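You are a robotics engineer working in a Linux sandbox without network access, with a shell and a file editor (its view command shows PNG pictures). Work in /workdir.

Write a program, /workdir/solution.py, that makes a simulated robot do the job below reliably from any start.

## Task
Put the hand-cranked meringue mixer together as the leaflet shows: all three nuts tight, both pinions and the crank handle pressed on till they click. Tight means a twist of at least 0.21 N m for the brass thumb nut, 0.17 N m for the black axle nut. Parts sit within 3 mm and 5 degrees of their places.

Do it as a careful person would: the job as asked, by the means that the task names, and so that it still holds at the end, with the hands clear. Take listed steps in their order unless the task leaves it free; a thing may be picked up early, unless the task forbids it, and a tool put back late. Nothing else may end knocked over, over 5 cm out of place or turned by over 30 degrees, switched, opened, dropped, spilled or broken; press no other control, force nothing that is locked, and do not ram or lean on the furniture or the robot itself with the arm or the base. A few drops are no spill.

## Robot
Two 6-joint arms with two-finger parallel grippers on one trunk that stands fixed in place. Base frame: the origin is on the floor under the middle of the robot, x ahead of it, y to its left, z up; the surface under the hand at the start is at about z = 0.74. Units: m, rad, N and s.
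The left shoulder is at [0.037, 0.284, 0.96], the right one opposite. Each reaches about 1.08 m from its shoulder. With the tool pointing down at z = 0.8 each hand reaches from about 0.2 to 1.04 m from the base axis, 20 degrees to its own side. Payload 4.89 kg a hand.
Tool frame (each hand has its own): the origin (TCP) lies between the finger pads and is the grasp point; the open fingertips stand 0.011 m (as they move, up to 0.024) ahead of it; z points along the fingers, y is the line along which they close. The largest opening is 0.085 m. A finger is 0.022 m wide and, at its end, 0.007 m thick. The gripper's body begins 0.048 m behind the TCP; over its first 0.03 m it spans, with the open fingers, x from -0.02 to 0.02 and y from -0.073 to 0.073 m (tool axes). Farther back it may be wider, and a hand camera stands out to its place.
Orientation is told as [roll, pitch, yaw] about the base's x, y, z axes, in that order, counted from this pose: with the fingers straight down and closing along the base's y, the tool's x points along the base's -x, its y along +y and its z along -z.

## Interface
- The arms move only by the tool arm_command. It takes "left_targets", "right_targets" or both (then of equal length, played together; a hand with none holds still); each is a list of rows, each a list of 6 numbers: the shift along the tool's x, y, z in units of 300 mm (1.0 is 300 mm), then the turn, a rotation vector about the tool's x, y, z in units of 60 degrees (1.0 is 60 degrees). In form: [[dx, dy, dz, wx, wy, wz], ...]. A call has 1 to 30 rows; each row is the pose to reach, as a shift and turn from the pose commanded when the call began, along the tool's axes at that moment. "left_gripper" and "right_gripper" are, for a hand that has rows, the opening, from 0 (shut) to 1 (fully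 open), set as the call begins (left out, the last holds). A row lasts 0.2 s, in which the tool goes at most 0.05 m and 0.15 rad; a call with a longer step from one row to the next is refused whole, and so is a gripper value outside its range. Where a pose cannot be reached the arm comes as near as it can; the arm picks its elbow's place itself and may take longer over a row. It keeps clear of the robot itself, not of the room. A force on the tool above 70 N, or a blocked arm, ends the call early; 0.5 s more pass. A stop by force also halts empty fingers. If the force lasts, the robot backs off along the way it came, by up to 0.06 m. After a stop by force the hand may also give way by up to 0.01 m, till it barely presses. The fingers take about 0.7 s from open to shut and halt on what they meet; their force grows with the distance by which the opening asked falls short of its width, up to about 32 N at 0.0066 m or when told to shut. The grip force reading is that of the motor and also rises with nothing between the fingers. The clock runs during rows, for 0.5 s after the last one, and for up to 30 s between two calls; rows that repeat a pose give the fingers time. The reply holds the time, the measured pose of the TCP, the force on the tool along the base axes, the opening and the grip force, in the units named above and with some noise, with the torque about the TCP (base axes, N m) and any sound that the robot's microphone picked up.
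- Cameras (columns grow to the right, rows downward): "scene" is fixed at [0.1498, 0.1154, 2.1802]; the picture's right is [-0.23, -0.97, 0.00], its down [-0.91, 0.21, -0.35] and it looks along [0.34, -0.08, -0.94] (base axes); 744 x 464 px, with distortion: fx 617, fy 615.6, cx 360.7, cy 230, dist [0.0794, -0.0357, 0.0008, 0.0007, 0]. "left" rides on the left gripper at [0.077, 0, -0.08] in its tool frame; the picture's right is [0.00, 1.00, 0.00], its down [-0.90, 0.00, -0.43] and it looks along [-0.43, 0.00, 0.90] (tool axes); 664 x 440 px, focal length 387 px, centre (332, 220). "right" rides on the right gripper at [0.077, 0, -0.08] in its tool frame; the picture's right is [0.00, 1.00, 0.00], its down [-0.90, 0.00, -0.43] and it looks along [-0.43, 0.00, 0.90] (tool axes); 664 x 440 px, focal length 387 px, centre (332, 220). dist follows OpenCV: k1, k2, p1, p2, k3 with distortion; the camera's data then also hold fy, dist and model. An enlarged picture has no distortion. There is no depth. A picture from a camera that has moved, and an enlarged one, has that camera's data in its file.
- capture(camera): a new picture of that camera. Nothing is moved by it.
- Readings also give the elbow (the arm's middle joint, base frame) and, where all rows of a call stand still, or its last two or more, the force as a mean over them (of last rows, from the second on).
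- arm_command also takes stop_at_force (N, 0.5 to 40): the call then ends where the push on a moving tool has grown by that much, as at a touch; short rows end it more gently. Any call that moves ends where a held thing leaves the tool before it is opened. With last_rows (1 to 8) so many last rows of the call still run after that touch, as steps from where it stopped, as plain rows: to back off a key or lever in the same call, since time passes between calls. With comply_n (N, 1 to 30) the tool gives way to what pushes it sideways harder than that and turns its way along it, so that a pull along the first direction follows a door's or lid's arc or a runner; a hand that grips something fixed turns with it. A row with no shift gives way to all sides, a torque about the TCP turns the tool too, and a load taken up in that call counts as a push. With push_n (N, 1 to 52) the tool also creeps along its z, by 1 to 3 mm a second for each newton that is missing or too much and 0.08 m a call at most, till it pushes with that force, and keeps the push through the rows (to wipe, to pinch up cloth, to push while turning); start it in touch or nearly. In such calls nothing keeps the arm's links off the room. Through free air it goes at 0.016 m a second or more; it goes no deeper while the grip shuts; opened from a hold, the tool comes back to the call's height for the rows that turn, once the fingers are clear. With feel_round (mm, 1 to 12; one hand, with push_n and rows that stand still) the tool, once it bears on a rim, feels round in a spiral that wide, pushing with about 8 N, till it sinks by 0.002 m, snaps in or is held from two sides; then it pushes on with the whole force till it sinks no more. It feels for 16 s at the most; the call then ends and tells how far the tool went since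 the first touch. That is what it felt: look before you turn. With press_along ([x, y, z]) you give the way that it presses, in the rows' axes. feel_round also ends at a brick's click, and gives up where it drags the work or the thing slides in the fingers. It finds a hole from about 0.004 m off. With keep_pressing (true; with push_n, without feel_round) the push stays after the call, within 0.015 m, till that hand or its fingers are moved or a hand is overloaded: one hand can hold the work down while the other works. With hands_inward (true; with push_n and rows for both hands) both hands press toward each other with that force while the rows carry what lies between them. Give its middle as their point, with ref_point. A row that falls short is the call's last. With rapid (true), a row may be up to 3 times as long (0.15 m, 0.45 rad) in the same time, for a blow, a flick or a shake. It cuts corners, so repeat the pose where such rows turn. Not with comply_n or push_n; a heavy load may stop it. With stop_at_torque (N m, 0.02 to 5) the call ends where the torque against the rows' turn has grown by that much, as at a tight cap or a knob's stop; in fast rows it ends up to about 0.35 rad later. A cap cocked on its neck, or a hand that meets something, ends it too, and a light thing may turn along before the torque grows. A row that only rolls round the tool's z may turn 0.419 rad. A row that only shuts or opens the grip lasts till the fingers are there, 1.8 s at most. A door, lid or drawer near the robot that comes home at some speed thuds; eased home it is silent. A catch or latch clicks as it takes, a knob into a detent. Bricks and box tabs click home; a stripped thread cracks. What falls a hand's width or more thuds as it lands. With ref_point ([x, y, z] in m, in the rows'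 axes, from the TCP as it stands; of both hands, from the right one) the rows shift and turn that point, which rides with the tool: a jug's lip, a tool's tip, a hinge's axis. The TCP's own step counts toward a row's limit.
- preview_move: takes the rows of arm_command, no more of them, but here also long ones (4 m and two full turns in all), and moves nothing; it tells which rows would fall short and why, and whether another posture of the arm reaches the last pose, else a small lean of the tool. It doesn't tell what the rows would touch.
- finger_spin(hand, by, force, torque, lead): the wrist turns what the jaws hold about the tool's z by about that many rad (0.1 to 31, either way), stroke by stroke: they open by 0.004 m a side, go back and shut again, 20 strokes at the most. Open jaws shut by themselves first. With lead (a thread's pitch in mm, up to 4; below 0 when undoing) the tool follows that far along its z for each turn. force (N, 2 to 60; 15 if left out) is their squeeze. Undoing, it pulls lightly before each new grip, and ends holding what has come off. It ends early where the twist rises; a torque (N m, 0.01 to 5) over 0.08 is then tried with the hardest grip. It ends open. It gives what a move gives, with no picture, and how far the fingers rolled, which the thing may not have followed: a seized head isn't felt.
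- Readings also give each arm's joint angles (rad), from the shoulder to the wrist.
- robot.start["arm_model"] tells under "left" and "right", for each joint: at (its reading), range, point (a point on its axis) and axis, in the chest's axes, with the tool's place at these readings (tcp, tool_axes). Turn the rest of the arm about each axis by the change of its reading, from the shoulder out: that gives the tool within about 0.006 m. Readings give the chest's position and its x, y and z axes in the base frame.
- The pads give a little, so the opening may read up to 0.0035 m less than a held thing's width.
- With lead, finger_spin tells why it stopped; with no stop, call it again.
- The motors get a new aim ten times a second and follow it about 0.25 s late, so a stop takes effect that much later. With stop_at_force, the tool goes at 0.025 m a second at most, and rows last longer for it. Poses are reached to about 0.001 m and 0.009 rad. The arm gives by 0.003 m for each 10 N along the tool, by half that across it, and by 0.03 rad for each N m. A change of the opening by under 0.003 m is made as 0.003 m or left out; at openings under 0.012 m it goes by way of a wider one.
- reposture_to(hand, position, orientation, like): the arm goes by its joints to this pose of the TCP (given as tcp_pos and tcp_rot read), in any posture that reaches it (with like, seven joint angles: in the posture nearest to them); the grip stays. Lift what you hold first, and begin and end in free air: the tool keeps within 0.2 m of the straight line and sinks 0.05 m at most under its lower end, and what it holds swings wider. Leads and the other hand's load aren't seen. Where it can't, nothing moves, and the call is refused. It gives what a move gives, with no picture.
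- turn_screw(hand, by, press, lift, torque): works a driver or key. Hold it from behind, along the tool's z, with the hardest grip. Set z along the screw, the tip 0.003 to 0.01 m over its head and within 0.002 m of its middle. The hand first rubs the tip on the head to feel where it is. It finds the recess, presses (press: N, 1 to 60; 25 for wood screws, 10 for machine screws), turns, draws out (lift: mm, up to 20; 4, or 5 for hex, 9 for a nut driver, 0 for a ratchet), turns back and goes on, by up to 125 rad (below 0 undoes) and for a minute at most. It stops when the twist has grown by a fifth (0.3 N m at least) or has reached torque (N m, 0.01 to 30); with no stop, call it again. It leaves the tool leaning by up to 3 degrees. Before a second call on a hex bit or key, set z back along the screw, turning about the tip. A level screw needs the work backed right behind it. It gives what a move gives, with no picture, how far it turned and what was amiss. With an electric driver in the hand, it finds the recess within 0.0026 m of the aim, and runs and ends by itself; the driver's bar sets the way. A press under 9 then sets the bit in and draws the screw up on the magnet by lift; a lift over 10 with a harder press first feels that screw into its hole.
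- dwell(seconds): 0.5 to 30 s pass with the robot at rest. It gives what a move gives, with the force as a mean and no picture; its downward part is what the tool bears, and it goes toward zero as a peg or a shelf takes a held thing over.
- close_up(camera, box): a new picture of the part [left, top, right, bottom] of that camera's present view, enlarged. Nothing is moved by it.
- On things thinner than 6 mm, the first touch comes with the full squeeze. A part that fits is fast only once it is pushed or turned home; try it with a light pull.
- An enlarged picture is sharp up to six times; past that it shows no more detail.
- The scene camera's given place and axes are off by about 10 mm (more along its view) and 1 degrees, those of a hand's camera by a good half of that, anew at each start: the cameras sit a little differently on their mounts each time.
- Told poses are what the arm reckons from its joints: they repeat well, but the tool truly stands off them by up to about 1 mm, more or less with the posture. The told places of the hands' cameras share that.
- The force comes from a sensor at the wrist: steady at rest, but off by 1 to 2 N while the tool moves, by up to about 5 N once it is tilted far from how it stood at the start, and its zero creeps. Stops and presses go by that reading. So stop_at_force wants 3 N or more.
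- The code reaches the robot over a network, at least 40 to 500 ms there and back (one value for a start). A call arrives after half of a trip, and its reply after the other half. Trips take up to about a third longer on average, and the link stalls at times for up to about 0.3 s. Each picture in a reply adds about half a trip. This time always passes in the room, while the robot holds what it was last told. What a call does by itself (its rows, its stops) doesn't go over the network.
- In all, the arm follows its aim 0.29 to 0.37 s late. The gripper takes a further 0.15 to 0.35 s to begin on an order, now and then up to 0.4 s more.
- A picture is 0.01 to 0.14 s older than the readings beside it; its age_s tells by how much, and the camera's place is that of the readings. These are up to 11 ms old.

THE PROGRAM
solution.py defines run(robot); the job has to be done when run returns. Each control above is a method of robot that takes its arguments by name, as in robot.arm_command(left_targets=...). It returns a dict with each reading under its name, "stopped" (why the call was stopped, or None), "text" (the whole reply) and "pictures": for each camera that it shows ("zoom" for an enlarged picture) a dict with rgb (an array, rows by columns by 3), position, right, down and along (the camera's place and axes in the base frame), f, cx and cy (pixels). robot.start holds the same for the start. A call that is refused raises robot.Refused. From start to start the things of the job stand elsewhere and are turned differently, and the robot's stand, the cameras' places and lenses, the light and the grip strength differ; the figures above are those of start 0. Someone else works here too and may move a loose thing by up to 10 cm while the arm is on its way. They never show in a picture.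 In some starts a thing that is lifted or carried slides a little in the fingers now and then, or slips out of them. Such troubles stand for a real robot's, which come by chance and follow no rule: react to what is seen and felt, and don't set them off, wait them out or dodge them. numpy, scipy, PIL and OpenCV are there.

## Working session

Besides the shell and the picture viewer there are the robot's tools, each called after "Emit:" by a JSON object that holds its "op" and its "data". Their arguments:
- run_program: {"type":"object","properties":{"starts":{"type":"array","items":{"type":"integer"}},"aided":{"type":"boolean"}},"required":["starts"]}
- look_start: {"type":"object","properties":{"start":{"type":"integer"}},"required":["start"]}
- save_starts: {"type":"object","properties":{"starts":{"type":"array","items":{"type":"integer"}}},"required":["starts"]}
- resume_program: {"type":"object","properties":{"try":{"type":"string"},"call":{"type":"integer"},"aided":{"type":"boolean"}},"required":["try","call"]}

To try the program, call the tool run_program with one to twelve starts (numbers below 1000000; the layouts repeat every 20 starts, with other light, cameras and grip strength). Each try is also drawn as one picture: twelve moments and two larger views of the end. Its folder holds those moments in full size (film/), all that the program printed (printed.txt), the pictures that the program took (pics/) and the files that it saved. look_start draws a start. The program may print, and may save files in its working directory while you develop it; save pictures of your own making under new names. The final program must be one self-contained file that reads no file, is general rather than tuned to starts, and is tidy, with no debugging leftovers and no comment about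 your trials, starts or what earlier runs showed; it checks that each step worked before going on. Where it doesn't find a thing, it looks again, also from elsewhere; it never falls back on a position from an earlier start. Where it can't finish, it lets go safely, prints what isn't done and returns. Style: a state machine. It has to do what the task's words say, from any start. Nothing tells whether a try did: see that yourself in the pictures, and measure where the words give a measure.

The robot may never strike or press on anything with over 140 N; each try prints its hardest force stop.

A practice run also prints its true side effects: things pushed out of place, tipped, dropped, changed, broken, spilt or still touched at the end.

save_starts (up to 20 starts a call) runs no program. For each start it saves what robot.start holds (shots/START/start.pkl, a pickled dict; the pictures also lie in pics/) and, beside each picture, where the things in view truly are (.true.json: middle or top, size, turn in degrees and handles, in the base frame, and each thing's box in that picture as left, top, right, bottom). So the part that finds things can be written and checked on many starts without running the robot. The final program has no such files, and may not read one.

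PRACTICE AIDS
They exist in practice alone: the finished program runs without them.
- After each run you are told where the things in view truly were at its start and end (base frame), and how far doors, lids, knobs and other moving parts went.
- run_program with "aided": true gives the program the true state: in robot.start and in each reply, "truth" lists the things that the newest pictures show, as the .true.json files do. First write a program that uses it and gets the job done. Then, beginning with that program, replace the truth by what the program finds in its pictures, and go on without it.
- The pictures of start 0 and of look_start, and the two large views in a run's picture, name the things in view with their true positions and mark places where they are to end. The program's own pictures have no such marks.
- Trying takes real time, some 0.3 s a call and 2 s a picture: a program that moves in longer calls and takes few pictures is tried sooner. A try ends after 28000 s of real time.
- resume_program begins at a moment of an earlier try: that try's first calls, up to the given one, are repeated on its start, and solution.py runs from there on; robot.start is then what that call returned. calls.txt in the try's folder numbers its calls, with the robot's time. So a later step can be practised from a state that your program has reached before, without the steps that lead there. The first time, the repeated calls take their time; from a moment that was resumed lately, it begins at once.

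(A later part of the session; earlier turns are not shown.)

```bash
cd /workdir; cat dev/s3_shape.py dev/s4_parts.py dev/s5_fit.py dev/dbg.py dev/t_res19.py
```

```text
# ---------------------------------------------------------------- shapes

def circle(radius, count=48, at=(0, 0)):
    angles = np.arange(count) * 2 * np.pi / count
    return np.stack([at[0] + radius * np.cos(angles), at[1] + radius * np.sin(angles)], 1)


def lobed(outer, inner, count):
    angles = np.arange(count * 6) * np.pi / 3 / count
    radii = (outer + inner) / 2 + (outer - inner) / 2 * np.cos(count * angles)
    return circle(1, count * 6) * radii[:, None]


def toothed(tip, root, count, tip_width, root_width):
    tooth = np.array([[root, -root_width / 2], [tip, -tip_width / 2], [tip, tip_width / 2], [root, root_width / 2]])
    return np.concatenate([tooth @ turn(Z * 2 * np.pi * k / count)[:2, :2].T for k in range(count)])


def lift(flat, height):
    return np.column_stack([flat, np.broadcast_to(height, len(flat))])


class Region:
    """A flat outline with holes, as a fine raster for inside tests."""

    CELL = 0.1 * MM

    def __init__(self, loops):
        self.origin = loops[0].min(0) - 2 * self.CELL
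        cells = [np.round((loop - self.origin) / self.CELL).astype(np.int32) for loop in loops]
        self.raster = np.zeros(cells[0].max(0)[::-1] + 3, np.uint8)
        cv2.fillPoly(self.raster, cells, 1)

    def contains(self, u, v):
        column = np.clip((u - self.origin[0]) / self.CELL + 0.5, 0, self.raster.shape[1] - 1).astype(int)
        row = np.clip((v - self.origin[1]) / self.CELL + 0.5, 0, self.raster.shape[0] - 1).astype(int)
        return self.raster[row, column] > 0


def along_loop(loop, spacing):
    """Evenly spaced points on a counter-clockwise loop, with their tangents and outward normals."""
    sides = np.roll(loop, -1, 0) - loop
    ends = np.cumsum(norm(sides))
    stations = (np.arange(int(ends[-1] / spacing)) + 0.5) * spacing
    side = np.searchsorted(ends, stations)
    tangents = unit(sides)[side]
    points = loop[side] + sides[side] - tangents * (ends[side] - stations)[:, None]
    return points, tangents, tangents[:, ::-1] * (1, -1)


class Prism:
    """An upright extrusion of an outline with holes (mm)."""

    def __init__(self, outline, low, high, holes=(), spacing=1.0, painted=True):
        loops = [np.array(outline, float) * MM] + [np.array(hole, float)[::-1] * MM for hole in holes]
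        self.low, self.high, self.painted = low * MM, high * MM, painted
        self.region, self.loop = Region(loops), loops[0]
        points, tangents, normals = (np.concatenate(c) for c in zip(*(along_loop(l, spacing * MM) for l in loops)))
        self.creases = [np.concatenate(c) for c in zip(*(
            (lift(points, z), lift(tangents, 0), unit(lift(normals, up)))
            for z, up in ((self.low, -1), (self.high, 1))))]
        hull = cv2.convexHull((self.loop / MM).astype(np.float32))[:, 0] * MM
        hull = hull[::max(1, len(hull) // 32)]
        self.corners = np.concatenate([lift(hull, self.low), lift(hull, self.high)])
        self.heights = np.linspace(self.low, self.high, int((high - low) / spacing) + 2)[1:-1]

    def contains(self, q):
        return (q[..., 2] > self.low) & (q[..., 2] < self.high) & self.region.contains(q[..., 0], q[..., 1])

    def edges(self, eye):
        sight = unit(self.loop - eye[:2])
        across = unit(-eye[:2])[::-1] * (1, -1)
        rims = [(lift(np.tile(self.loop[np.argmax(sight @ across * s)], (len(self.heights), 1)), self.heights),
                 np.tile(Z, (len(self.heights), 1)), np.tile([*across * s, 0], (len(self.heights), 1))) for s in (1, -1)]
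        return [np.concatenate(c) for c in zip(self.creases, *rims)]


class Turned:
    """A body of revolution from its counter-clockwise (radius, height) profile (mm)."""

    def __init__(self, profile, at=(0, 0), spacing=1.0, painted=True):
        loop = np.array(profile, float) * MM
        self.at, self.painted = np.array([*at, 0.0]) * MM, painted
        self.region = Region([np.where(loop[:, :1] > 0, loop, loop - (MM, 0))])
        points, tangents, normals = along_loop(loop, spacing * MM)
        outer = (points[:, 0] > 0) & (normals[:, 0] > 0.1)
        self.skin = points[outer], tangents[outer], normals[outer]
        after = unit(np.roll(loop, -1, 0) - loop)
        creases = [(np.zeros((0, 3)),) * 3]
        for (radius, z), a, b in zip(loop, np.roll(after, 1, 0), after):
            if radius > 0 and a[0] * b[1] - a[1] * b[0] > 0.62:
                ring, out = circle(1, max(12, int(2 * np.pi * radius / spacing / MM))), unit(a - b)
                creases.append((lift(ring * radius, z) + self.at, lift(ring[:, ::-1] * (-1, 1), 0),
                                lift(ring * out[0], out[1])))
        self.creases = [np.concatenate(c) for c in zip(*creases)]
        hull = cv2.convexHull((loop / MM).astype(np.float32))[:, 0] * MM
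        self.corners = np.concatenate([lift(circle(r, 24), z) for r, z in hull if r > 0]) + self.at

    def contains(self, q):
        return self.region.contains(np.hypot(q[..., 0] - self.at[0], q[..., 1] - self.at[1]), q[..., 2])

    def edges(self, eye):
        eye = eye - self.at
        points, tangents, normals = self.skin
        cosine = (points[:, 0] - (eye[2] - points[:, 1]) * normals[:, 1] / normals[:, 0]) / max(norm(eye[:2]), 1e-6)
        seen = np.abs(cosine) < 0.98
        rims = []
        for s in (1, -1):
            angles = heading(eye) + s * np.arccos(cosine[seen])
            ring = np.stack([np.cos(angles), np.sin(angles)], 1)
            point, tangent, normal = (lift(ring * v[seen, :1], v[seen, 1]) for v in self.skin)
            rims.append((point + self.at, unit(np.cross(normal, point - eye)), normal))
        return [np.concatenate(c) for c in zip(self.creases, *rims)]


class Shape:
    """Solids that make up a thing; its origin is the middle of its underside."""

    def __init__(self, *solids, period=0.0):
        self.solids, self.period = solids, period
        self.corners = np.concatenate([s.corners for s in solids])
        self.low, self.high = self.corners.min(0), self.corners.max(0)
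        self.height = self.high[2]
        self.middle = Z * self.height / 2
        self.reach = float(norm(self.corners - self.middle).max())

    def contains(self, points):
        near = np.all((points > self.low - 0.5 * MM) & (points < self.high + 0.5 * MM), -1)
        inside = np.zeros(near.shape, bool)
        inside[near] = np.any([s.contains(points[near]) for s in self.solids], 0)
        return inside

    def blocks(self, points, rays):
        """Whether rays that leave the points run into this shape."""
        start = np.maximum(np.sum((self.middle - points) * rays, 1) - self.reach, 0)
        steps = 0.2 * MM + 2 * self.reach * np.linspace(0, 1, 48) ** 1.7
        return self.contains(points[:, None] + rays[:, None] * (start[:, None] + steps)[..., None]).any(1)

    def edges(self, eye):
        """The edges seen from eye: points, tangents, normals, and which bound the painted outline."""
        found = [(*e, np.full(len(e[0]), s.painted)) for s in self.solids for e in [s.edges(eye)]]
        points, tangents, normals, painted = (np.concatenate(c) for c in zip(*found))
        off = points + normals * 0.3 * MM
        rays = unit(eye - off)
        seen = ~self.blocks(off, rays)
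        outward = unit(np.cross(tangents, rays))
        outward *= np.sign(np.sum(outward * normals, 1))[:, None]
        outline = ~self.blocks((points + outward * 0.4 * MM)[seen], -rays[seen]) & painted[seen]
        return points[seen], tangents[seen], outward[seen], outline


# ---------------------------------------------------------------- the mixer's parts (mm)

POST, SOCKET, AXLE, CRANK = 86.0, 24.0, 45.9, 31.0


def mirrored(half):
    return half + [(x, -y) for x, y in reversed(half)]


def pin(radius, low, high):
    return [(0, low), (radius, low), (radius, high - 1), (radius - 1, high), (0, high)]


def stud(radius, low, shoulder, thread, high):
    return [(0, low), (radius, low), (radius, shoulder)] + pin(thread, shoulder, high)[1:]


SHAPES = {
    "stand": Shape(
        Prism(mirrored([(-62, -104.4), (62, -104.4)]), 1.2, 14.8, spacing=4),
        Turned([(0, 14), (39.8, 14), (39.8, 22), (0, 22)], spacing=3),
        *(Turned(stud(9, 14, 102, 3.9, 122), (0, s * POST), 2, painted=False) for s in (1, -1)), period=np.pi),
    "ring": Shape(Turned([(42.7, 0), (51, 0), (51, 16), (43.9, 16), (41.5, 12), (41.5, 2)], spacing=3)),
    "bowl": Shape(Turned([(0, 0), (38, 0), (41, 6), (41, 14), (46.2, 20), (55, 32), (59.9, 46), (60.6, 62), (61, 76),
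                          (59.4, 76), (59, 62), (58.3, 46), (53.4, 32), (44.6, 21), (39, 15), (0, 15)], spacing=3)),
    "bridge": Shape(
        Prism(mirrored([(-28, -51), (-15, -51), (-15, -102), (15, -102), (15, -51), (28, -51), (28, -15), (60, -15)]),
              0, 8, [circle(r, 48, (0, s * y)) for r, y in ((4.5, POST), (19.3, SOCKET)) for s in (1, -1)], 2.5),
        Turned(stud(5, 8, 44, 3, 56), (AXLE, 0), painted=False), period=2 * np.pi),
    "thumb nut": Shape(Prism(lobed(14.7, 14.1, 12), 4, 14, [circle(4.2)]),
                       Turned([(4.2, 0), (10, 0), (10, 4), (4.2, 4)]), period=np.pi / 6),
    "beater": Shape(
        Turned([(0, 64), (15, 64), (18.8, 69.5), (18.8, 75.5), (21.9, 75.5), (21.9, 85), (0, 85)], spacing=1.5),
        Turned(pin(3.9, 85, 98), painted=False)),
    "pinion": Shape(Prism(toothed(13.35, 9.95, 15, 1.5, 2.5), 0, 13, [circle(4.3)], 0.9), period=2 * np.pi / 15),
    "spacer": Shape(Turned([(6.5, 0), (10.5, 0), (10.5, 13), (6.5, 13), (5.4, 11.4), (5.4, 1.6)])),
    "gear": Shape(Prism(toothed(41.25, 37.95, 50, 1.4, 2.6), 0, 8, [circle(5.4)], 2.3),
                  Turned([(5.4, 8), (12, 8), (12, 22), (5.4, 22)]),
                  Turned(pin(3.7, 8, 28), (CRANK, 0), painted=False), period=2 * np.pi),
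    "washer": Shape(Turned([(3.4, 0), (11, 0), (11, 3), (3.4, 3)])),
    "cap nut": Shape(Prism(lobed(13.1, 11.85, 8), 0, 11, [circle(4)]),
                     Turned([(0, 11), (11.1, 11), (11.1, 13.5), (10.3, 15), (9, 15.8), (7, 16), (0, 16)]),
                     period=np.pi / 4),
    "handle": Shape(Turned([(5.3, 0), (7.75, 0), (7.75, 31.5), (11.2, 40), (11.3, 50), (10.6, 53), (8.7, 55),
                            (4, 56), (0, 56), (0, 20), (4, 20), (4, 2)])),
}


# ---------------------------------------------------------------- fitting shapes to pictures

def fingertip(opening):
    """How far the fingertips stand ahead of the TCP."""
    return float(np.interp(opening, [0, 0.015, 0.03, 0.045, 0.065, 0.085],
                           [0.024, 0.0243, 0.0235, 0.0217, 0.0175, 0.011]))


def behind_fingers(view, points):
    """Which points the hand's own fingers hide from its camera."""
    eye = view.tool.inv(view.camera.p)
    sight = view.tool.inv(points) - eye
    tip, half = fingertip(view.opening), view.opening / 2
    hidden = np.zeros(len(points), bool)
    for width, inner, outer, front in ((0.012, -0.0005, 0.010, 0.001), (0.012, 0.004, 0.016, -0.004),
                                       (0.021, -0.003, 0.03, -0.036)):
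        for s in (1, -1):
            box = np.array([[-width, s * (half + inner), -0.1], [width, s * (half + outer), tip + front]])
            crossings = (box[:, None] - eye) / np.where(sight == 0, 1e-9, sight)
            hidden |= crossings.min(0).max(1) < np.minimum(crossings.max(0).min(1), 0.995)
    return hidden


@dataclass
class Fit:
    """A shape's pose and the share of its edges that the pictures bear out."""
    pose: Pose
    support: float


class Evidence:
    """One view made ready for edge fitting; mask tells how much each pixel looks like the part."""

    def __init__(self, view, mask=None, screens=()):
        self.view, self.screens = view, screens
        logs = np.log(view.rgb.astype(np.float32) + 12)
        colour = logs @ np.float32([[0.33, 1.3, 0.45], [0.33, -1.3, 0.45], [0.33, 0, -0.9]])
        self.layers = np.dstack([colour, np.zeros_like(logs[..., 0]) if mask is None else mask.astype(np.float32)])
        self.masked, self.blurred = mask is not None, {}

    def edges(self, shape, pose):
        """The shape's edges that this view can see, in the shape's own axes."""
        view = self.view
        found = shape.edges(pose.inv(view.camera.p))
        points = pose(found[0])
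        seen = view.shows(view.project(points), 4) & ~behind_fingers(view, points)
        for screen, place in self.screens:
            local = place.inv(points)
            seen &= ~screen.blocks(local, unit(place.inv(view.camera.p) - local))
        return [column[seen] for column in found]

    def profiles(self, pixels, normals, stride, outline):
        """Edge strength at 25 stations across each edge."""
        blur = float(max(0.8, np.round(stride * 1.5) / 2))
        if blur not in self.blurred:
            self.blurred[blur] = cv2.GaussianBlur(self.layers, (0, 0), blur)
        stations = np.arange(-14, 15) * stride
        tangents = normals[:, ::-1] * (1, -1)
        samples = 0
        for aside in (-2, 0, 2):
            at = (pixels + tangents * aside * blur)[:, None] + normals[:, None] * stations[:, None]
            samples = samples + cv2.remap(self.blurred[blur], at.astype(np.float32), None, cv2.INTER_LINEAR,
                                          borderMode=cv2.BORDER_REPLICATE) / 3
        change = samples[:, 4:] - samples[:, :-4] + samples[:, 3:-1] - samples[:, 1:-3]
        strength = norm(change[..., :3])
        strength = strength / (strength + 0.15)
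        if self.masked:
            leaving = np.clip(0.3 - change[..., 3], 0.08, 1.3)
            strength *= np.where(outline[:, None], leaving, 1)
        return strength


def edge_offsets(evidence, edges, pose, span):
    """For each model edge the offset to the picture's edge, its strength, and its gradient by the pose."""
    view = evidence.view
    points, tangents, outward, outline = edges
    world = pose(points)
    pixels, scale = view.project(world), view.f / view.depth(world)
    across = unit(np.cross(tangents @ pose.R.T, world - view.camera.p))
    across *= np.sign(np.sum(across * (outward @ pose.R.T), 1))[:, None]
    normals = unit((across @ view.camera.R)[:, :2])
    stride = max(0.6, float(np.median(scale)) * span / 12)
    strength = evidence.profiles(pixels, normals, stride, outline)
    stations = np.arange(-12, 13)
    peaks = np.zeros_like(strength)
    middle = strength[:, 1:-1]
    peaks[:, 1:-1] = middle * ((middle >= strength[:, :-2]) & (middle > strength[:, 2:]))
    best = np.clip(np.argmax(peaks * np.exp(-(stations / 11) ** 2), 1), 1, 23)
    a, b, c = (strength[np.arange(len(best)), best + k] for k in (-1, 0, 1))
    station = stations[best] + np.clip((a - c) / np.minimum(2 * (a + c - 2 * b), -1e-6), -0.5, 0.5)
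    gradient = np.hstack([across, np.cross(world - pose.p, across)])
    return station * stride / scale, peaks[np.arange(len(best)), best], gradient, stride * 12 / np.median(scale)


def fit_shape(shape, pose, evidence, spans=(3, 2, 1.2, 0.7), prior=None):
    """Pulls a shape onto the edges in the pictures; prior is (pose, 6 x 6 information) or None."""
    for span in spans:
        edges = [e.edges(shape, pose) for e in evidence]
        if sum(len(e[0]) for e in edges) < 20:
            return Fit(pose, 0.0)
        for _ in range(3):
            found = [edge_offsets(e, seen, pose, span * MM) for e, seen in zip(evidence, edges) if len(seen[0])]
            offsets, strengths, gradients = (np.concatenate(c) for c in list(zip(*found))[:3])
            scale = max(f[3] for f in found) / 5
            damping = np.diag([1.0] * 3 + [shape.reach ** 2] * 3) * 0.02 / scale ** 2
            pull, stiffness, step = np.zeros(6), np.zeros((6, 6)), np.zeros(6)
            if prior is not None:
                stiffness = prior[1]
                pull = stiffness @ np.concatenate([prior[0].p - pose.p, rotvec(prior[0].R @ pose.R.T)])
            for loosen in (2.5, 1.6, 1, 1):
                weights = strengths / (1 + ((offsets - gradients @ step) / (scale * loosen)) ** 2) ** 2
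                weighted = gradients.T * weights / (3 * scale) ** 2
                step = np.linalg.solve(weighted @ gradients + stiffness + damping, weighted @ offsets + pull)
            pose = pose.nudged(step)
    misses = (offsets - gradients @ step) / (scale * 1.6)
    return Fit(pose, float(np.mean(np.minimum(strengths / 0.4, 1) * np.exp(-misses ** 2))))


import pickle, time
np.set_printoptions(precision=4, suppress=True, linewidth=200)
def dump(name, obj):
    pickle.dump(obj, open(name + '.pkl', 'wb'))
def brief(h, r=None, tag=''):
    r = r or h.readings
    extra = [l for l in r["text"].split("\n") if not l.startswith(("left_", "right_", "chest", "clock", "left joints", "right joints", "stops so", "stopped in"))]
    print(f"{tag} t={h.readings['clock']} p={h.pose.p} rot={h.read('tcp_rot')} F={h.force} T={h.read('ft_torque')} o={h.opening} g={h.read('gripper_force')} stop={(r["stopped"] or "")[:110]} {extra}")
_LOG = []
def print(*a):
    if not _LOG: _LOG.append(open('log.txt', 'w'))
    _LOG[0].write(' '.join(str(x) for x in a) + '\n'); _LOG[0].flush()
AM={'left': {'at': [0.07645, 0.23859, 0.0, 1.58214, 1.82073, 1.5708, 0.07679], 'range': [[-2.96706, 2.96706], [-1.65806, 1.95477], [0.0, 0.0], [0.03491, 2.86234], [-1.15192, 4.76475], [-2.96706, 2.96706], [-3.05433, 3.05433]], 'point': [[0.06, 0.42, 0.0], [0.0495, 0.2824, 0.0], [0.0495, 0.2824, 0.0], [0.1596, 0.4054, 0.413], [0.5383, 0.3764, 0.316], [0.5286, 0.2497, 0.316], [0.6283, 0.2421, 0.216]], 'axis': [[0.0, 0.0, -1.0], [0.0763, 0.9971, 0.0], [0.0, 0.0, 0.0], [0.0763, 0.9971, 0.0], [-0.0763, -0.9971, 0.0], [0.9971, -0.0763, 0.0], [0.0, 0.0001, 1.0]], 'slides': [False, False, False, False, False, False, False], 'tcp': [0.6283, 0.2421, 0.074], 'tool_axes': [[-1.0, -0.0003, 0.0], [-0.0003, 1.0, -0.0001],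 [0.0, -0.0001, -1.0]]}, 'right': {'at': [0.09547, 0.14015, 0.0, 1.56905, 1.70903, 1.57045, 0.09582], 'range': [[-2.96706, 2.96706], [-1.65806, 1.95477], [0.0, 0.0], [0.03491, 2.86234], [-1.15192, 4.76475], [-2.96706, 2.96706], [-3.05433, 3.05433]], 'point': [[0.06, -0.42, 0.0], [0.0468, -0.2826, 0.0], [0.0468, -0.2826, 0.0], [0.1184, -0.4074, 0.4208], [0.5049, -0.3703, 0.3668], [0.4928, -0.2439, 0.3668], [0.5923, -0.2343, 0.2667]], 'axis': [[0.0, 0.0, 1.0], [-0.0954, 0.9954, 0.0], [0.0, 0.0, 0.0], [-0.0954, 0.9954, 0.0], [0.0954, -0.9954, 0.0], [-0.9954, -0.0954, 0.0001], [-0.0002, 0.0003, -1.0]], 'slides': [False, False, False, False, False, False, False], 'tcp': [0.5923, -0.2343, 0.1247], 'tool_axes': [[-1.0, 0.0003, 0.0002], [0.0003, 1.0, 0.0003], [-0.0002, 0.0003, -1.0]]}}

def resume(robot):
    rd=dict(robot.start)
    print(list(rd))
    if 'arm_model' not in rd: robot.start['arm_model']=AM
    if 'left_tcp_pos' not in rd: rd.update(robot.dwell(seconds=0.5))
    L,R = (Hand(robot, n, rd) for n in ('left', 'right'))
    R.mount=CAMERA_ON_TOOL.nudged(np.array([-0.001,0.0079,0.001,-0.014,-0.0055,0.0114]))
    L.mount=CAMERA_ON_TOOL.nudged(np.array([0.0059,0.0038,-0.0075,-0.0032,0.0011,0.0029]))
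    L.bias=R.bias=np.zeros(3)
    return L,R
```

Emit:
{"op": "resume_program", "data": {"try": "runs/006_start19", "call": 138, "aided": true}}

```text
start 19: the program ran to its end; ended at 1013 s after 236 calls; force stops 0; side effects: none; picture: runs/007_start19/film.png
truly, at the start (base frame, m): beater stand middle [0.611, 0.028, 0.801], turned -92.0 degrees; bowl ring middle [0.594, 0.217, 0.757], turned 173.0 degrees; copper bowl middle [0.521, 0.418, 0.787], turned 115.0 degrees; bridge middle [0.73, 0.296, 0.786], turned -93.0 degrees; balloon beater middle [0.765, -0.16, 0.798], turned 90.0 degrees; balloon beater middle [0.57, -0.275, 0.798], turned 124.0 degrees; spacer middle [0.752, -0.088, 0.746], turned 175.0 degrees; big gear middle [0.616, -0.367, 0.763], turned 2.0 degrees; washer middle [0.695, -0.215, 0.759], turned 90.0 degrees; brass thumb nut middle [0.701, -0.164, 0.756], turned -178.0 degrees; pinion middle [0.618, -0.115, 0.755], turned 9.0 degrees; brass thumb nut middle [0.565, -0.215, 0.756], turned 90.0 degrees; pinion middle [0.675, -0.253, 0.755], turned 78.0 degrees; black axle nut middle [0.813, -0.365, 0.757], turned 134.0 degrees; crank handle middle [0.716, -0.34, 0.759], turned 66.0 degrees; drying board middle [0.649, 0.299, 0.749], turned -93.0 degrees
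truly, at the end (base frame, m): beater stand middle [0.626, 0.004, 0.801], turned -108.0 degrees; bowl ring middle [0.626, 0.004, 0.764], turned -114.0 degrees; copper bowl middle [0.627, 0.004, 0.8], turned -169.0 degrees; bridge middle [0.641, -0.002, 0.87], turned -109.0 degrees; balloon beater middle [0.619, -0.02, 0.822], turned 71.0 degrees; balloon beater middle [0.633, 0.026, 0.822], turned 114.0 degrees; spacer middle [0.67, -0.012, 0.856], turned 109.0 degrees; big gear middle [0.669, -0.011, 0.877], turned 159.0 degrees; washer middle [0.669, -0.011, 0.887], turned 74.0 degrees; brass thumb nut middle [0.598, -0.078, 0.857], turned 149.0 degrees; pinion middle [0.633, 0.026, 0.867], turned -86.0 degrees; brass thumb nut middle [0.564, -0.22, 0.756], turned 91.0 degrees; pinion middle [0.619, -0.02, 0.867], turned 57.0 degrees; black axle nut middle [0.67, -0.012, 0.897], turned 111.0 degrees; crank handle middle [0.658, -0.04, 0.899], turned -166.0 degrees; drying board middle [0.649, 0.299, 0.749], turned -93.0 degrees
```

```bash
cd /workdir/runs/007_start19; cut -c1-330 log.txt | grep -v '^locate\|^err\|^down\|^lift\|^open' | head -120; ls
```

```text
['stopped', 'text', 'clock', 'left_tcp_pos', 'left_tcp_rot', 'left_contact_force', 'left_mean force', 'left_ft_torque', 'left_opening', 'left_gripper_force', 'left_joint angles', 'left_elbow', 'right_tcp_pos', 'right_tcp_rot', 'right_contact_force', 'right_mean force', 'right_ft_torque', 'right_opening', 'right_gripper_force', '
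shut t=437.3 p=[ 0.57   -0.2748  0.8619] rot=[ 0.     0.    -0.009] F=[-0.1  0.3  0.4] T=[-0.06 -0.01  0.01] o=0.008 g=35.7 stop= []
inhand beater [  1.2699  -2.2554 111.0372] -> [  1.3558  -2.3138 110.6527] axis [-0.0122  0.0305 -0.9994] 0.78
inhand beater [  1.3558  -2.3138 110.6527] -> [  1.5102  -2.299  110.3588] axis [-0.0119  0.0314 -0.9994] 0.72
touch t=452.6 p=[0.6116 0.0502 0.8892] rot=[ 0.03  -0.014 -0.002] F=[ 0.2 -0.2  0.3] T=[0.   0.01 0.  ] o=0.008 g=36.1 stop= []
short [-0.0001 -0.0005 -0.0705]
touch2 t=454.3 p=[0.6121 0.0502 0.8855] rot=[ 0.03  -0.014 -0.002] F=[0.3 0.1 0.2] T=[-0.02  0.04  0.  ] o=0.008 g=35.6 stop=stopped in row 4 (right hand): the force on the tool changed by as much as was asked; the commanded pose now l []
short [ 0.0004 -0.0005 -0.0742]
   truth beater stand [0.611, 0.028, 0.801] -92.0 0 [0.74, 0.862]
   truth balloon beater [0.765, -0.16, 0.798] 90.0 0 [0.749, 0.847]
   truth balloon beater [0.612, 0.051, 0.822] 124.0 0 [0.773, 0.871]
shut t=475.6 p=[ 0.7649 -0.1606  0.8607] rot=[-0.003 -0.007  0.   ] F=[0.6 0.  0.9] T=[-0.07  0.07  0.  ] o=0.008 g=35.7 stop= []
inhand beater [  0.8516   0.2459 110.0459] -> [  1.3044  -0.148  109.4634] axis [-0.0079  0.0062 -0.9999] 0.7
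inhand beater [  1.3044  -0.148  109.4634] -> [  1.6352  -0.4719 109.0987] axis [-0.01    0.0102 -0.9999] 0.7
touch t=490.2 p=[0.6102 0.0031 0.8908] rot=[ 0.009 -0.016 -0.002] F=[0.  0.  0.1] T=[-0.01  0.   -0.01] o=0.008 g=36.0 stop=stopped in row 17 (right hand): the force on the tool changed by as much as was asked; the commanded pose now  []
short [ 0.0002 -0.     -0.0679]
touch2 t=492.3 p=[0.61   0.0032 0.8849] rot=[ 0.009 -0.016 -0.002] F=[0.1 0.2 0.5] T=[-0.02  0.01  0.  ] o=0.008 g=35.2 stop=stopped in row 6 (right hand): the force on the tool changed by as much as was asked; the commanded pose now l []
short [ 0.      0.0001 -0.0738]
   truth beater stand [0.611, 0.028, 0.801] -92.0 0 [0.74, 0.862]
   truth balloon beater [0.61, 0.003, 0.822] 90.0 0 [0.773, 0.871]
   truth balloon beater [0.612, 0.051, 0.822] 124.0 0 [0.773, 0.871]
shut t=521.5 p=[ 0.6184 -0.1147  0.7803] rot=[-0.007 -0.009  1.572] F=[0.4 0.6 0.3] T=[-0.13  0.06  0.  ] o=0.0224 g=35.7 stop= []
inhand pinion [ 0.7418  0.4236 31.5297] -> [ 1.1466  0.2481 30.8741] axis [-0.0114 -0.0084 -0.9999] 0.94
inhand pinion [ 1.1466  0.2481 30.8741] -> [ 1.3109  0.172  30.8729] axis [-0.0093 -0.0001 -0.9999] 0.97
refit beater [-0.7452  0.2882  0.3988] [ 0.0944  0.331  -0.0013] 0.89
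touch t=535.1 p=[0.6128 0.0506 0.8926] rot=[-0.004 -0.014 -0.005] F=[0.1 0.4 1.6] T=[-0.09  0.03 -0.01] o=0.0224 g=35.9 stop=stopped in row 10 (right hand): the force on the tool changed by as much as was asked; the commanded pose now  []
short [-0.0003 -0.0004 -0.0113]
push10 t=537.7 p=[0.6132 0.0509 0.8924] rot=[-0.004 -0.014 -0.005] F=[-1.8 -1.1 10.8] T=[-0.06  0.09  0.  ] o=0.0224 g=35.3 stop= []
short [ 0.0001 -0.0001 -0.0115]
push20 t=540.2 p=[0.6132 0.051  0.8922] rot=[ 0.    -0.019 -0.005] F=[-1.7 -0.5 20.5] T=[-0.1   0.16 -0.01] o=0.0224 g=35.7 stop= []
short [ 0.0001 -0.     -0.0117]
push30 t=542.8 p=[0.6133 0.0508 0.8875] rot=[ 0.    -0.021 -0.007] F=[-2.6 -0.8 27.3] T=[-0.11  0.06 -0.04] o=0.0219 g=36.1 stop= ['heard: snap']
short [ 0.0002 -0.0002 -0.0164]
push45 t=545.3 p=[0.6138 0.0511 0.8837] rot=[ 0.    -0.019 -0.007] F=[-6.1 -3.8 45.9] T=[-0.16  0.33 -0.03] o=0.0219 g=35.6 stop= []
short [ 0.0007  0.0001 -0.0202]
inhand pinion [ 1.3109  0.172  30.8729] -> [ 0.9741 -0.3838 30.6172] axis [-0.0091 -0.0071 -0.9999] 0.6
   truth beater stand [0.611, 0.028, 0.801] -92.0 0 [0.74, 0.862]
   truth balloon beater [0.61, 0.003, 0.822] 90.0 0 [0.773, 0.871]
   truth balloon beater [0.612, 0.051, 0.822] 125.0 0 [0.773, 0.871]
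   truth pinion [0.612, 0.051, 0.867] -75.0 0 [0.86, 0.873]
   truth pinion [0.675, -0.253, 0.755] 78.0 0 [0.749, 0.762]
shut t=574.3 p=[ 0.6758 -0.2533  0.775 ] rot=[-0.002 -0.003  0.005] F=[0.1 0.  1. ] T=[-0.02  0.    0.01] o=0.0219 g=35.4 stop= []
inhand pinion [ 0.8602  0.304  25.8089] -> [ 1.1912  0.1933 25.7251] axis [-0.0053 -0.0041 -1.    ] 0.96
inhand pinion [ 1.1912  0.1933 25.7251] -> [ 1.2247  0.1999 25.6848] axis [-0.0053 -0.0034 -0.9999] 0.95
refit beater [-0.6904  0.3888  0.5161] [ 0.0563  0.1866 -0.0015] 0.83
touch t=586.8 p=[0.6113 0.0037 0.8874] rot=[ 0.    -0.007 -0.005] F=[0.  0.4 0.9] T=[-0.05  0.02 -0.01] o=0.0219 g=35.7 stop=stopped in row 10 (right hand): the force on the tool changed by as much as was asked; the commanded pose now  []
short [ 0.0003  0.0001 -0.0116]
push10 t=589.3 p=[0.6115 0.0037 0.8872] rot=[ 0.    -0.009 -0.004] F=[-1.5 -1.   9.3] T=[-0.06  0.08  0.  ] o=0.0219 g=35.3 stop= []
short [ 0.0005  0.0001 -0.0118]
push20 t=591.8 p=[0.6113 0.0038 0.886 ] rot=[ 0.    -0.009 -0.004] F=[-3.9 -2.2 19.6] T=[-0.13  0.14  0.02] o=0.0219 g=35.3 stop= ['heard: snap']
short [ 0.0003  0.0002 -0.013 ]
push30 t=594.4 p=[0.612  0.0039 0.8837] rot=[ 0.    -0.012 -0.004] F=[-6.4 -3.9 30.1] T=[-0.18  0.23  0.02] o=0.0219 g=36.1 stop= []
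short [ 0.001   0.0003 -0.0153]
push45 t=596.9 p=[0.612  0.0039 0.8837] rot=[ 0.    -0.011 -0.004] F=[-9.4 -5.8 44.7] T=[-0.23  0.35  0.04] o=0.0219 g=35.6 stop= []
short [ 0.001   0.0003 -0.0153]
inhand pinion [ 1.2247  0.1999 25.6848] -> [ 1.67    0.1805 23.4048] axis [-0.0092 -0.0017 -0.9999] 0.93
   truth beater stand [0.611, 0.028, 0.801] -92.0 0 [0.74, 0.862]
   truth balloon beater [0.611, 0.004, 0.822] 90.0 0 [0.773, 0.871]
   truth balloon beater [0.612, 0.051, 0.822] 125.0 0 [0.773, 0.871]
   truth pinion [0.612, 0.051, 0.867] -75.0 0 [0.86, 0.873]
   truth pinion [0.611, 0.004, 0.867] 76.0 0 [0.86, 0.873]
244.3444221019745
shut t=619.6 p=[ 0.7522 -0.0879  0.7717] rot=[-0.002  0.003  0.003] F=[0.  0.  0.7] T=[-0.03 -0.01  0.  ] o=0.0204 g=35.9 stop= []
inhand spacer [ 0.3628 -0.3697 31.2377] -> [ 0.6201  0.176  31.0551] axis [ 0.0003  0.0019 -1.    ] 0.93
inhand spacer [ 0.6201  0.176  31.0551] -> [ 0.6532  0.1816 31.0133] axis [-0.0002  0.0018 -1.    ] 0.92
refit bridge [-0.1389  0.2155  0.5398] [ 0.0898 -0.0395 -0.0109] 0.76
touch t=633.3 p=[0.6569 0.0255 0.8818] rot=[ 0.002 -0.003  0.003] F=[0.4 0.3 0.7] T=[-0.04  0.05  0.  ] o=0.0204 g=35.9 stop=stopped in row 20 (right hand): the force on the tool changed by as much as was asked; the commanded pose now  []
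short [-0.      0.0002 -0.0473]
   truth spacer [0.657, 0.025, 0.856] 175.0 0 [0.85, 0.863]
shut t=657.1 p=[ 0.6159 -0.367   0.7835] rot=[-0.003 -0.005  1.578] F=[0.4 0.  0.7] T=[-0.03  0.01 -0.01] o=0.024 g=36.2 stop= []
inhand gear [ 0.1384  0.1637 34.2826] -> [ 0.8438  0.3028 34.0952] axis [-0.0078 -0.0046 -0.9999] 0.82
inhand gear [ 0.8438  0.3028 34.0952] -> [ 0.9602  0.3188 34.2085] axis [-0.0109 -0.0031 -0.9999] 0.83
refit bridge [-0.0511  0.1517  0.1611] [-0.1003 -0.1182 -0.0181] 0.62
touch t=672.1 p=[0.6571 0.0261 0.8977] rot=[-0.007 -0.022 -0.002] F=[0.1 0.7 0.7] T=[-0.08  0.04  0.  ] o=0.024 g=36.1 stop=stopped in row 15 (right hand): the force on the tool changed by as much as was asked; the commanded pose now  []
short [ 0.0004  0.0006 -0.0349]
   truth big gear [0.657, 0.026, 0.877] -85.0 0 [0.863, 0.891]
shut t=694.3 p=[ 0.6944 -0.2154  0.7826] rot=[ 0.    -0.004 -0.004] F=[0.1 0.1 1.4] T=[-0.04  0.02  0.  ] o=0.0219 g=36.0 stop= []
inhand washer [-0.0841  0.2083 23.7333] -> [-0.1208  0.1837 24.0983] axis [-0.0039  0.001  -1.    ] 0.96
inhand washer [-0.1208  0.1837 24.0983] -> [-0.0984  0.1791 24.0932] axis [-0.0036  0.0021 -1.    ] 0.93
refit bridge [ 0.2199 -0.2428 -0.2614] [-0.0732 -0.2344 -0.0538] 0.64
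touch t=706.5 p=[0.6556 0.0256 0.9106] rot=[-0.004 -0.014  0.005] F=[0.3 0.6 2.6] T=[-0.11  0.04  0.  ] o=0.0219 g=35.4 stop= []
short [-0.0001  0.0002 -0.0117]
   truth washer [0.657, 0.026, 0.887] 90.0 0 [0.886, 0.889]
shut t=728.9 p=[ 0.8121 -0.3649  0.7774] rot=[-0.005  0.005 -0.003] F=[-0.1  0.6  0.9] T=[-0.11  0.    0.  ] o=0.0248 g=35.9 stop= []
inhand cap nut [-0.627  -0.1033 27.5367] -> [-0.3632  0.2328 27.5796] axis [ 0.0069 -0.0044 -0.9999] 0.86
inhand cap nut [-0.3632  0.2328 27.5796] -> [-0.1584  0.2113 27.1433] axis [ 0.0109 -0.0024 -0.9999] 0.85
refit bridge [-0.2247 -0.1249  0.2392] [ 0.1755 -0.0862  0.0747] 0.63
touch t=741.2 p=[0.6558 0.0253 0.9232] rot=[-0.002 -0.004  0.005] F=[0.9 0.8 0.5] T=[-0.06 -0.06  0.  ] o=0.0248 g=35.4 stop=stopped in row 4 (right hand): the force on the tool changed by as much as was asked; the commanded pose now l []
short [ 0.0001 -0.0001 -0.0024]
405.7337591648102
spin t=808.4 p=[0.6574 0.0258 0.9204] rot=[-0.012 -0.007 -2.096] F=[-0.5  0.6  0.5] T=[-0.11 -0.07 -0.01] o=0.0381 g=0.1 stop= ['fingers rolled: 17.802', 'strokes: 7']
short [ 0.0017  0.0004 -0.0052] 520.7962579727173
spin t=872.4 p=[0.6566 0.0251 0.919 ] rot=[ 0.01  -0.003 -2.098] F=[0.1 0.8 0.6] T=[-0.14  0.02 -0.01] o=0.0376 g=0.0 stop= ['fingers rolled: 15.708', 'strokes: 6']
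short [ 0.0009 -0.0003 -0.0066] 640.4127571582794
spin t=908.8 p=[0.6569 0.0254 0.9187] rot=[-0.009  0.002  0.787] F=[0.1 0.5 0.5] T=[-0.1   0.02  0.  ] o=0.0376 g=0.1 stop=the twist at the wrist rose to the torque asked for ['fingers rolled: 4.067', 'strokes: 4', 'stopped: the twist at the wrist rose to the torque asked for']
short [ 0.0012 -0.     -0.0069] 708.8552398681641
   truth beater stand [0.611, 0.028, 0.801] -92.0 0 [0.74, 0.862]
   truth big gear [0.657, 0.026, 0.877] -85.0 0 [0.863, 0.891]
   truth washer [0.657, 0.025, 0.887] 90.0 0 [0.886, 0.889]
   truth black axle nut [0.657, 0.025, 0.897] 129.0 0 [0.889, 0.905]
handle [ 0.7241 -0.3139  0.7569] [-0.4317 -0.8963  0.1015] 0.9465587914344615
shut t=937.9 p=[ 0.702  -0.3592  0.7772] rot=[ 0.    -0.241  1.119] F=[0.3 0.4 0.7] T=[-0.12  0.08  0.02] o=0.0228 g=35.6 stop= []
inhand handle [-44.3515   0.1185  31.7221] -> [-43.7897   0.3506  31.4257] axis [ 0.9403 -0.0024 -0.3403] 0.89
inhand handle [-43.7897   0.3506  31.4257] -> [-43.0556   0.4261  30.8995] axis [ 0.9393 -0.002  -0.343 ] 0.93
stand t=953.5 p=[ 0.4046 -0.1632  0.7929] rot=[-0.014  1.225 -1.232] F=[1.5 1.5 0.5] T=[-0.11  0.08  0.22] o=0.0228 g=35.7 stop=stopped in row 7 (right hand): the force on the tool changed by as much as was asked; the commanded pose now l []
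short [ 0.0001 -0.      0.0018]
   truth crank handle [0.399, -0.149, 0.768] -49.0 0 [0.74, 0.796]
shut t=977.1 p=[ 0.399  -0.148   0.8001] rot=[-0.003  0.002  0.002] F=[0.1 0.6 0.5] T=[-0.1   0.02  0.01] o=0.0228 g=35.5 stop= []
inhand handle [-0.2034 -0.5816 59.6918] -> [ 0.4957 -0.2509 59.0672] axis [ 0.0016  0.0135 -0.9999] 0.92
inhand handle [ 0.4957 -0.2509 59.0672] -> [ 0.5707 -0.3549 58.8182] axis [-0.0003  0.0157 -0.9998] 0.82
refit gear [-0.2282 -0.0512 -0.0283] [0.2601 0.0529 0.0309] 0.73
touch t=991.8 p=[0.6882 0.0276 0.9321] rot=[0.019 0.002 0.002] F=[0.4 0.9 1.6] T=[-0.14  0.04  0.  ] o=0.0228 g=35.3 stop=stopped in row 14 (right hand): the force on the tool changed by as much as was asked; the commanded pose now  []
short [-0.0002  0.0003 -0.0184]
push10 t=994.3 p=[0.6886 0.0281 0.9305] rot=[0.019 0.    0.003] F=[-1.   0.4  9.9] T=[-0.19  0.02  0.04] o=0.0228 g=36.3 stop= ['heard: snap']
short [ 0.0002  0.0008 -0.02  ]
push20 t=996.9 p=[0.6893 0.0288 0.9296] rot=[ 0.023 -0.007  0.004] F=[ 0.  -0.5 18.6] T=[-0.15  0.01  0.04] o=0.0228 g=35.7 stop= []
short [ 0.0009  0.0015 -0.0209]
push30 t=999.4 p=[0.6896 0.0289 0.9223] rot=[ 0.026 -0.012  0.002] F=[ 1.7  1.  25.3] T=[-0.07  0.03  0.  ] o=0.0224 g=35.8 stop= []
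short [ 0.0012  0.0016 -0.0282]
push45 t=1002.0 p=[0.6899 0.0292 0.8942] rot=[ 0.016 -0.004  0.004] F=[-3.5 -3.1 39.5] T=[-0.48  0.39  0.03] o=0.0213 g=34.6 stop= []
calls.txt
d001_loc_bridge.pkl
d002_loc_bridge.pkl
d003_loc_beater.pkl
d004_loc_beater.pkl
d005_hand_beater.pkl
d006_hand_beater.pkl
d007_loc_beater.pkl
d008_loc_beater.pkl
d009_hand_beater.pkl
d010_hand_beater.pkl
d011_loc_beater.pkl
d012_loc_beater.pkl
d013_loc_pinion.pkl
d014_loc_pinion.pkl
d015_hand_pinion.pkl
d016_hand_pinion.pkl
d017_ref_beater.pkl
d018_hand_pinion.pkl
d019_loc_beater.pkl
d020_loc_beater.pkl
d021_loc_pinion.pkl
d022_loc_pinion.pkl
d023_hand_pinion.pkl
d024_hand_pinion.pkl
d025_ref_beater.pkl
d026_hand_pinion.pkl
d027_loc_spacer.pkl
d028_loc_spacer.pkl
d029_hand_spacer.pkl
d030_hand_spacer.pkl
d031_ref_bridge.pkl
d032_loc_gear.pkl
d033_loc_gear.pkl
d034_hand_gear.pkl
d035_hand_gear.pkl
d036_ref_bridge.pkl
d037_loc_washer.pkl
d038_loc_washer.pkl
d039_hand_washer.pkl
d040_hand_washer.pkl
d041_ref_bridge.pkl
d042_loc_cap nut.pkl
d043_loc_cap nut.pkl
d044_hand_cap nut.pkl
d045_hand_cap nut.pkl
d046_ref_bridge.pkl
d047_loc_gear.pkl
d048_loc_gear.pkl
d049_handle.pkl
d050_hand_handle.pkl
d051_hand_handle.pkl
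d052_loc_handle.pkl
d053_loc_handle.pkl
d054_hand_handle.pkl
d055_hand_handle.pkl
d056_ref_gear.pkl
d057_final.pkl
film
film.png
log.txt
o001_loc_bridge.jpg
o002_loc_bridge.jpg
o003_loc_beater.jpg
o004_loc_beater.jpg
o005_hand_beater.jpg
o006_hand_beater.jpg
o007_loc_beater.jpg
o008_loc_beater.jpg
o009_hand_beater.jpg
o010_hand_beater.jpg
o011_loc_beater.jpg
o012_loc_beater.jpg
o013_loc_pinion.jpg
o014_loc_pinion.jpg
o015_hand_pinion.jpg
o016_hand_pinion.jpg
o017_ref_beater.jpg
o018_hand_pinion.jpg
o019_loc_beater.jpg
o020_loc_beater.jpg
o021_loc_pinion.jpg
o022_loc_pinion.jpg
o023_hand_pinion.jpg
o024_hand_pinion.jpg
o025_ref_beater.jpg
o026_hand_pinion.jpg
o027_loc_spacer.jpg
o028_loc_spacer.jpg
o029_hand_spacer.jpg
o030_hand_spacer.jpg
o031_ref_bridge.jpg
o032_loc_gear.jpg
o033_loc_gear.jpg
o034_hand_gear.jpg
o035_hand_gear.jpg
o036_ref_bridge.jpg
o037_loc_washer.jpg
o038_loc_washer.jpg
o039_hand_washer.jpg
o040_hand_washer.jpg
o041_ref_bridge.jpg
o042_loc_cap nut.jpg
o043_loc_cap nut.jpg
o044_hand_cap nut.jpg
o045_hand_cap nut.jpg
o046_ref_bridge.jpg
o047_loc_gear.jpg
o048_loc_gear.jpg
o049_handle.jpg
o050_hand_handle.jpg
o051_hand_handle.jpg
o052_loc_handle.jpg
o053_loc_handle.jpg
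o054_hand_handle.jpg
o055_hand_handle.jpg
o056_ref_gear.jpg
o057_final.jpg
pics
printed.txt
solution.py
```

View /workdir/runs/007_start19/film.png

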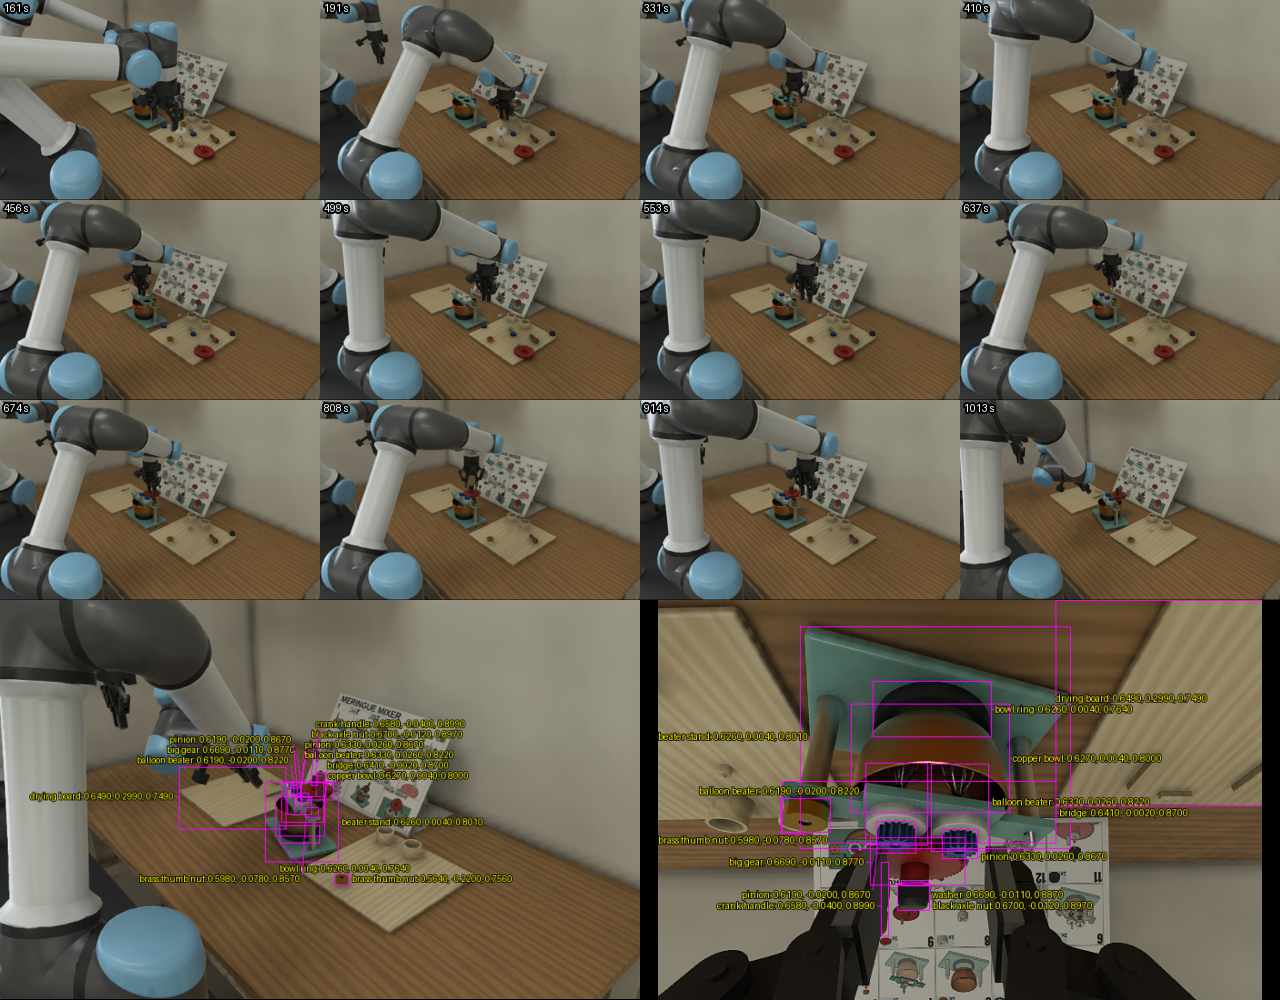

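```bash
cd /workdir/runs/007_start19; cut -c1-330 log.txt | tail -12; tail -14 calls.txt | cut -c1-200; cat printed.txt | tail; cat ../../dev/mont.py
```

```text
short [ 0.0002  0.0008 -0.02  ]
push20 t=996.9 p=[0.6893 0.0288 0.9296] rot=[ 0.023 -0.007  0.004] F=[ 0.  -0.5 18.6] T=[-0.15  0.01  0.04] o=0.0228 g=35.7 stop= []
short [ 0.0009  0.0015 -0.0209]
push30 t=999.4 p=[0.6896 0.0289 0.9223] rot=[ 0.026 -0.012  0.002] F=[ 1.7  1.  25.3] T=[-0.07  0.03  0.  ] o=0.0224 g=35.8 stop= []
short [ 0.0012  0.0016 -0.0282]
push45 t=1002.0 p=[0.6899 0.0292 0.8942] rot=[ 0.016 -0.004  0.004] F=[-3.5 -3.1 39.5] T=[-0.48  0.39  0.03] o=0.0213 g=34.6 stop= []
short [ 0.0015  0.0019 -0.0563]
open t=1004.4 p=[0.6904 0.0295 0.8944] rot=[ 0.016 -0.004  0.004] F=[0.1 0.7 0.5] T=[-0.12  0.02  0.02] o=0.0343 g=0.0 stop= []
   truth beater stand [0.626, 0.004, 0.801] -108.0 0 [0.74, 0.862]
   truth big gear [0.669, -0.011, 0.877] 159.0 0 [0.863, 0.891]
   truth crank handle [0.658, -0.04, 0.899] -166.0 0 [0.871, 0.927]
851.1775951385498
361 984.5 s close_up
362 985.0 s close_up
363 988.2 s arm_command
364 991.8 s arm_command
365 994.3 s arm_command
366 996.9 s arm_command
367 999.4 s arm_command
368 1002.0 s arm_command
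369 1004.4 s arm_command
370 1006.4 s arm_command
371 1009.1 s arm_command
372 1009.4 s capture
373 1012.1 s arm_command
374 1012.4 s close_up
import pickle, numpy as np, cv2
def load(run,n): return pickle.load(open(f'{run}/{n}.pkl','rb'))
def mont(ims,cols,out,scale=1.0):
    ims=[cv2.resize(i,None,fx=scale,fy=scale,interpolation=cv2.INTER_AREA) for i in ims]
    h=max(i.shape[0] for i in ims); w=max(i.shape[1] for i in ims)
    rows=(len(ims)+cols-1)//cols
    W=np.zeros((rows*h,cols*w,3),np.uint8)
    for k,i in enumerate(ims):
        if i.ndim==2: i=np.dstack([i]*3)
        W[(k//cols)*h:(k//cols)*h+i.shape[0],(k%cols)*w:(k%cols)*w+i.shape[1]]=i
    cv2.imwrite(out,W[:,:,::-1])
```

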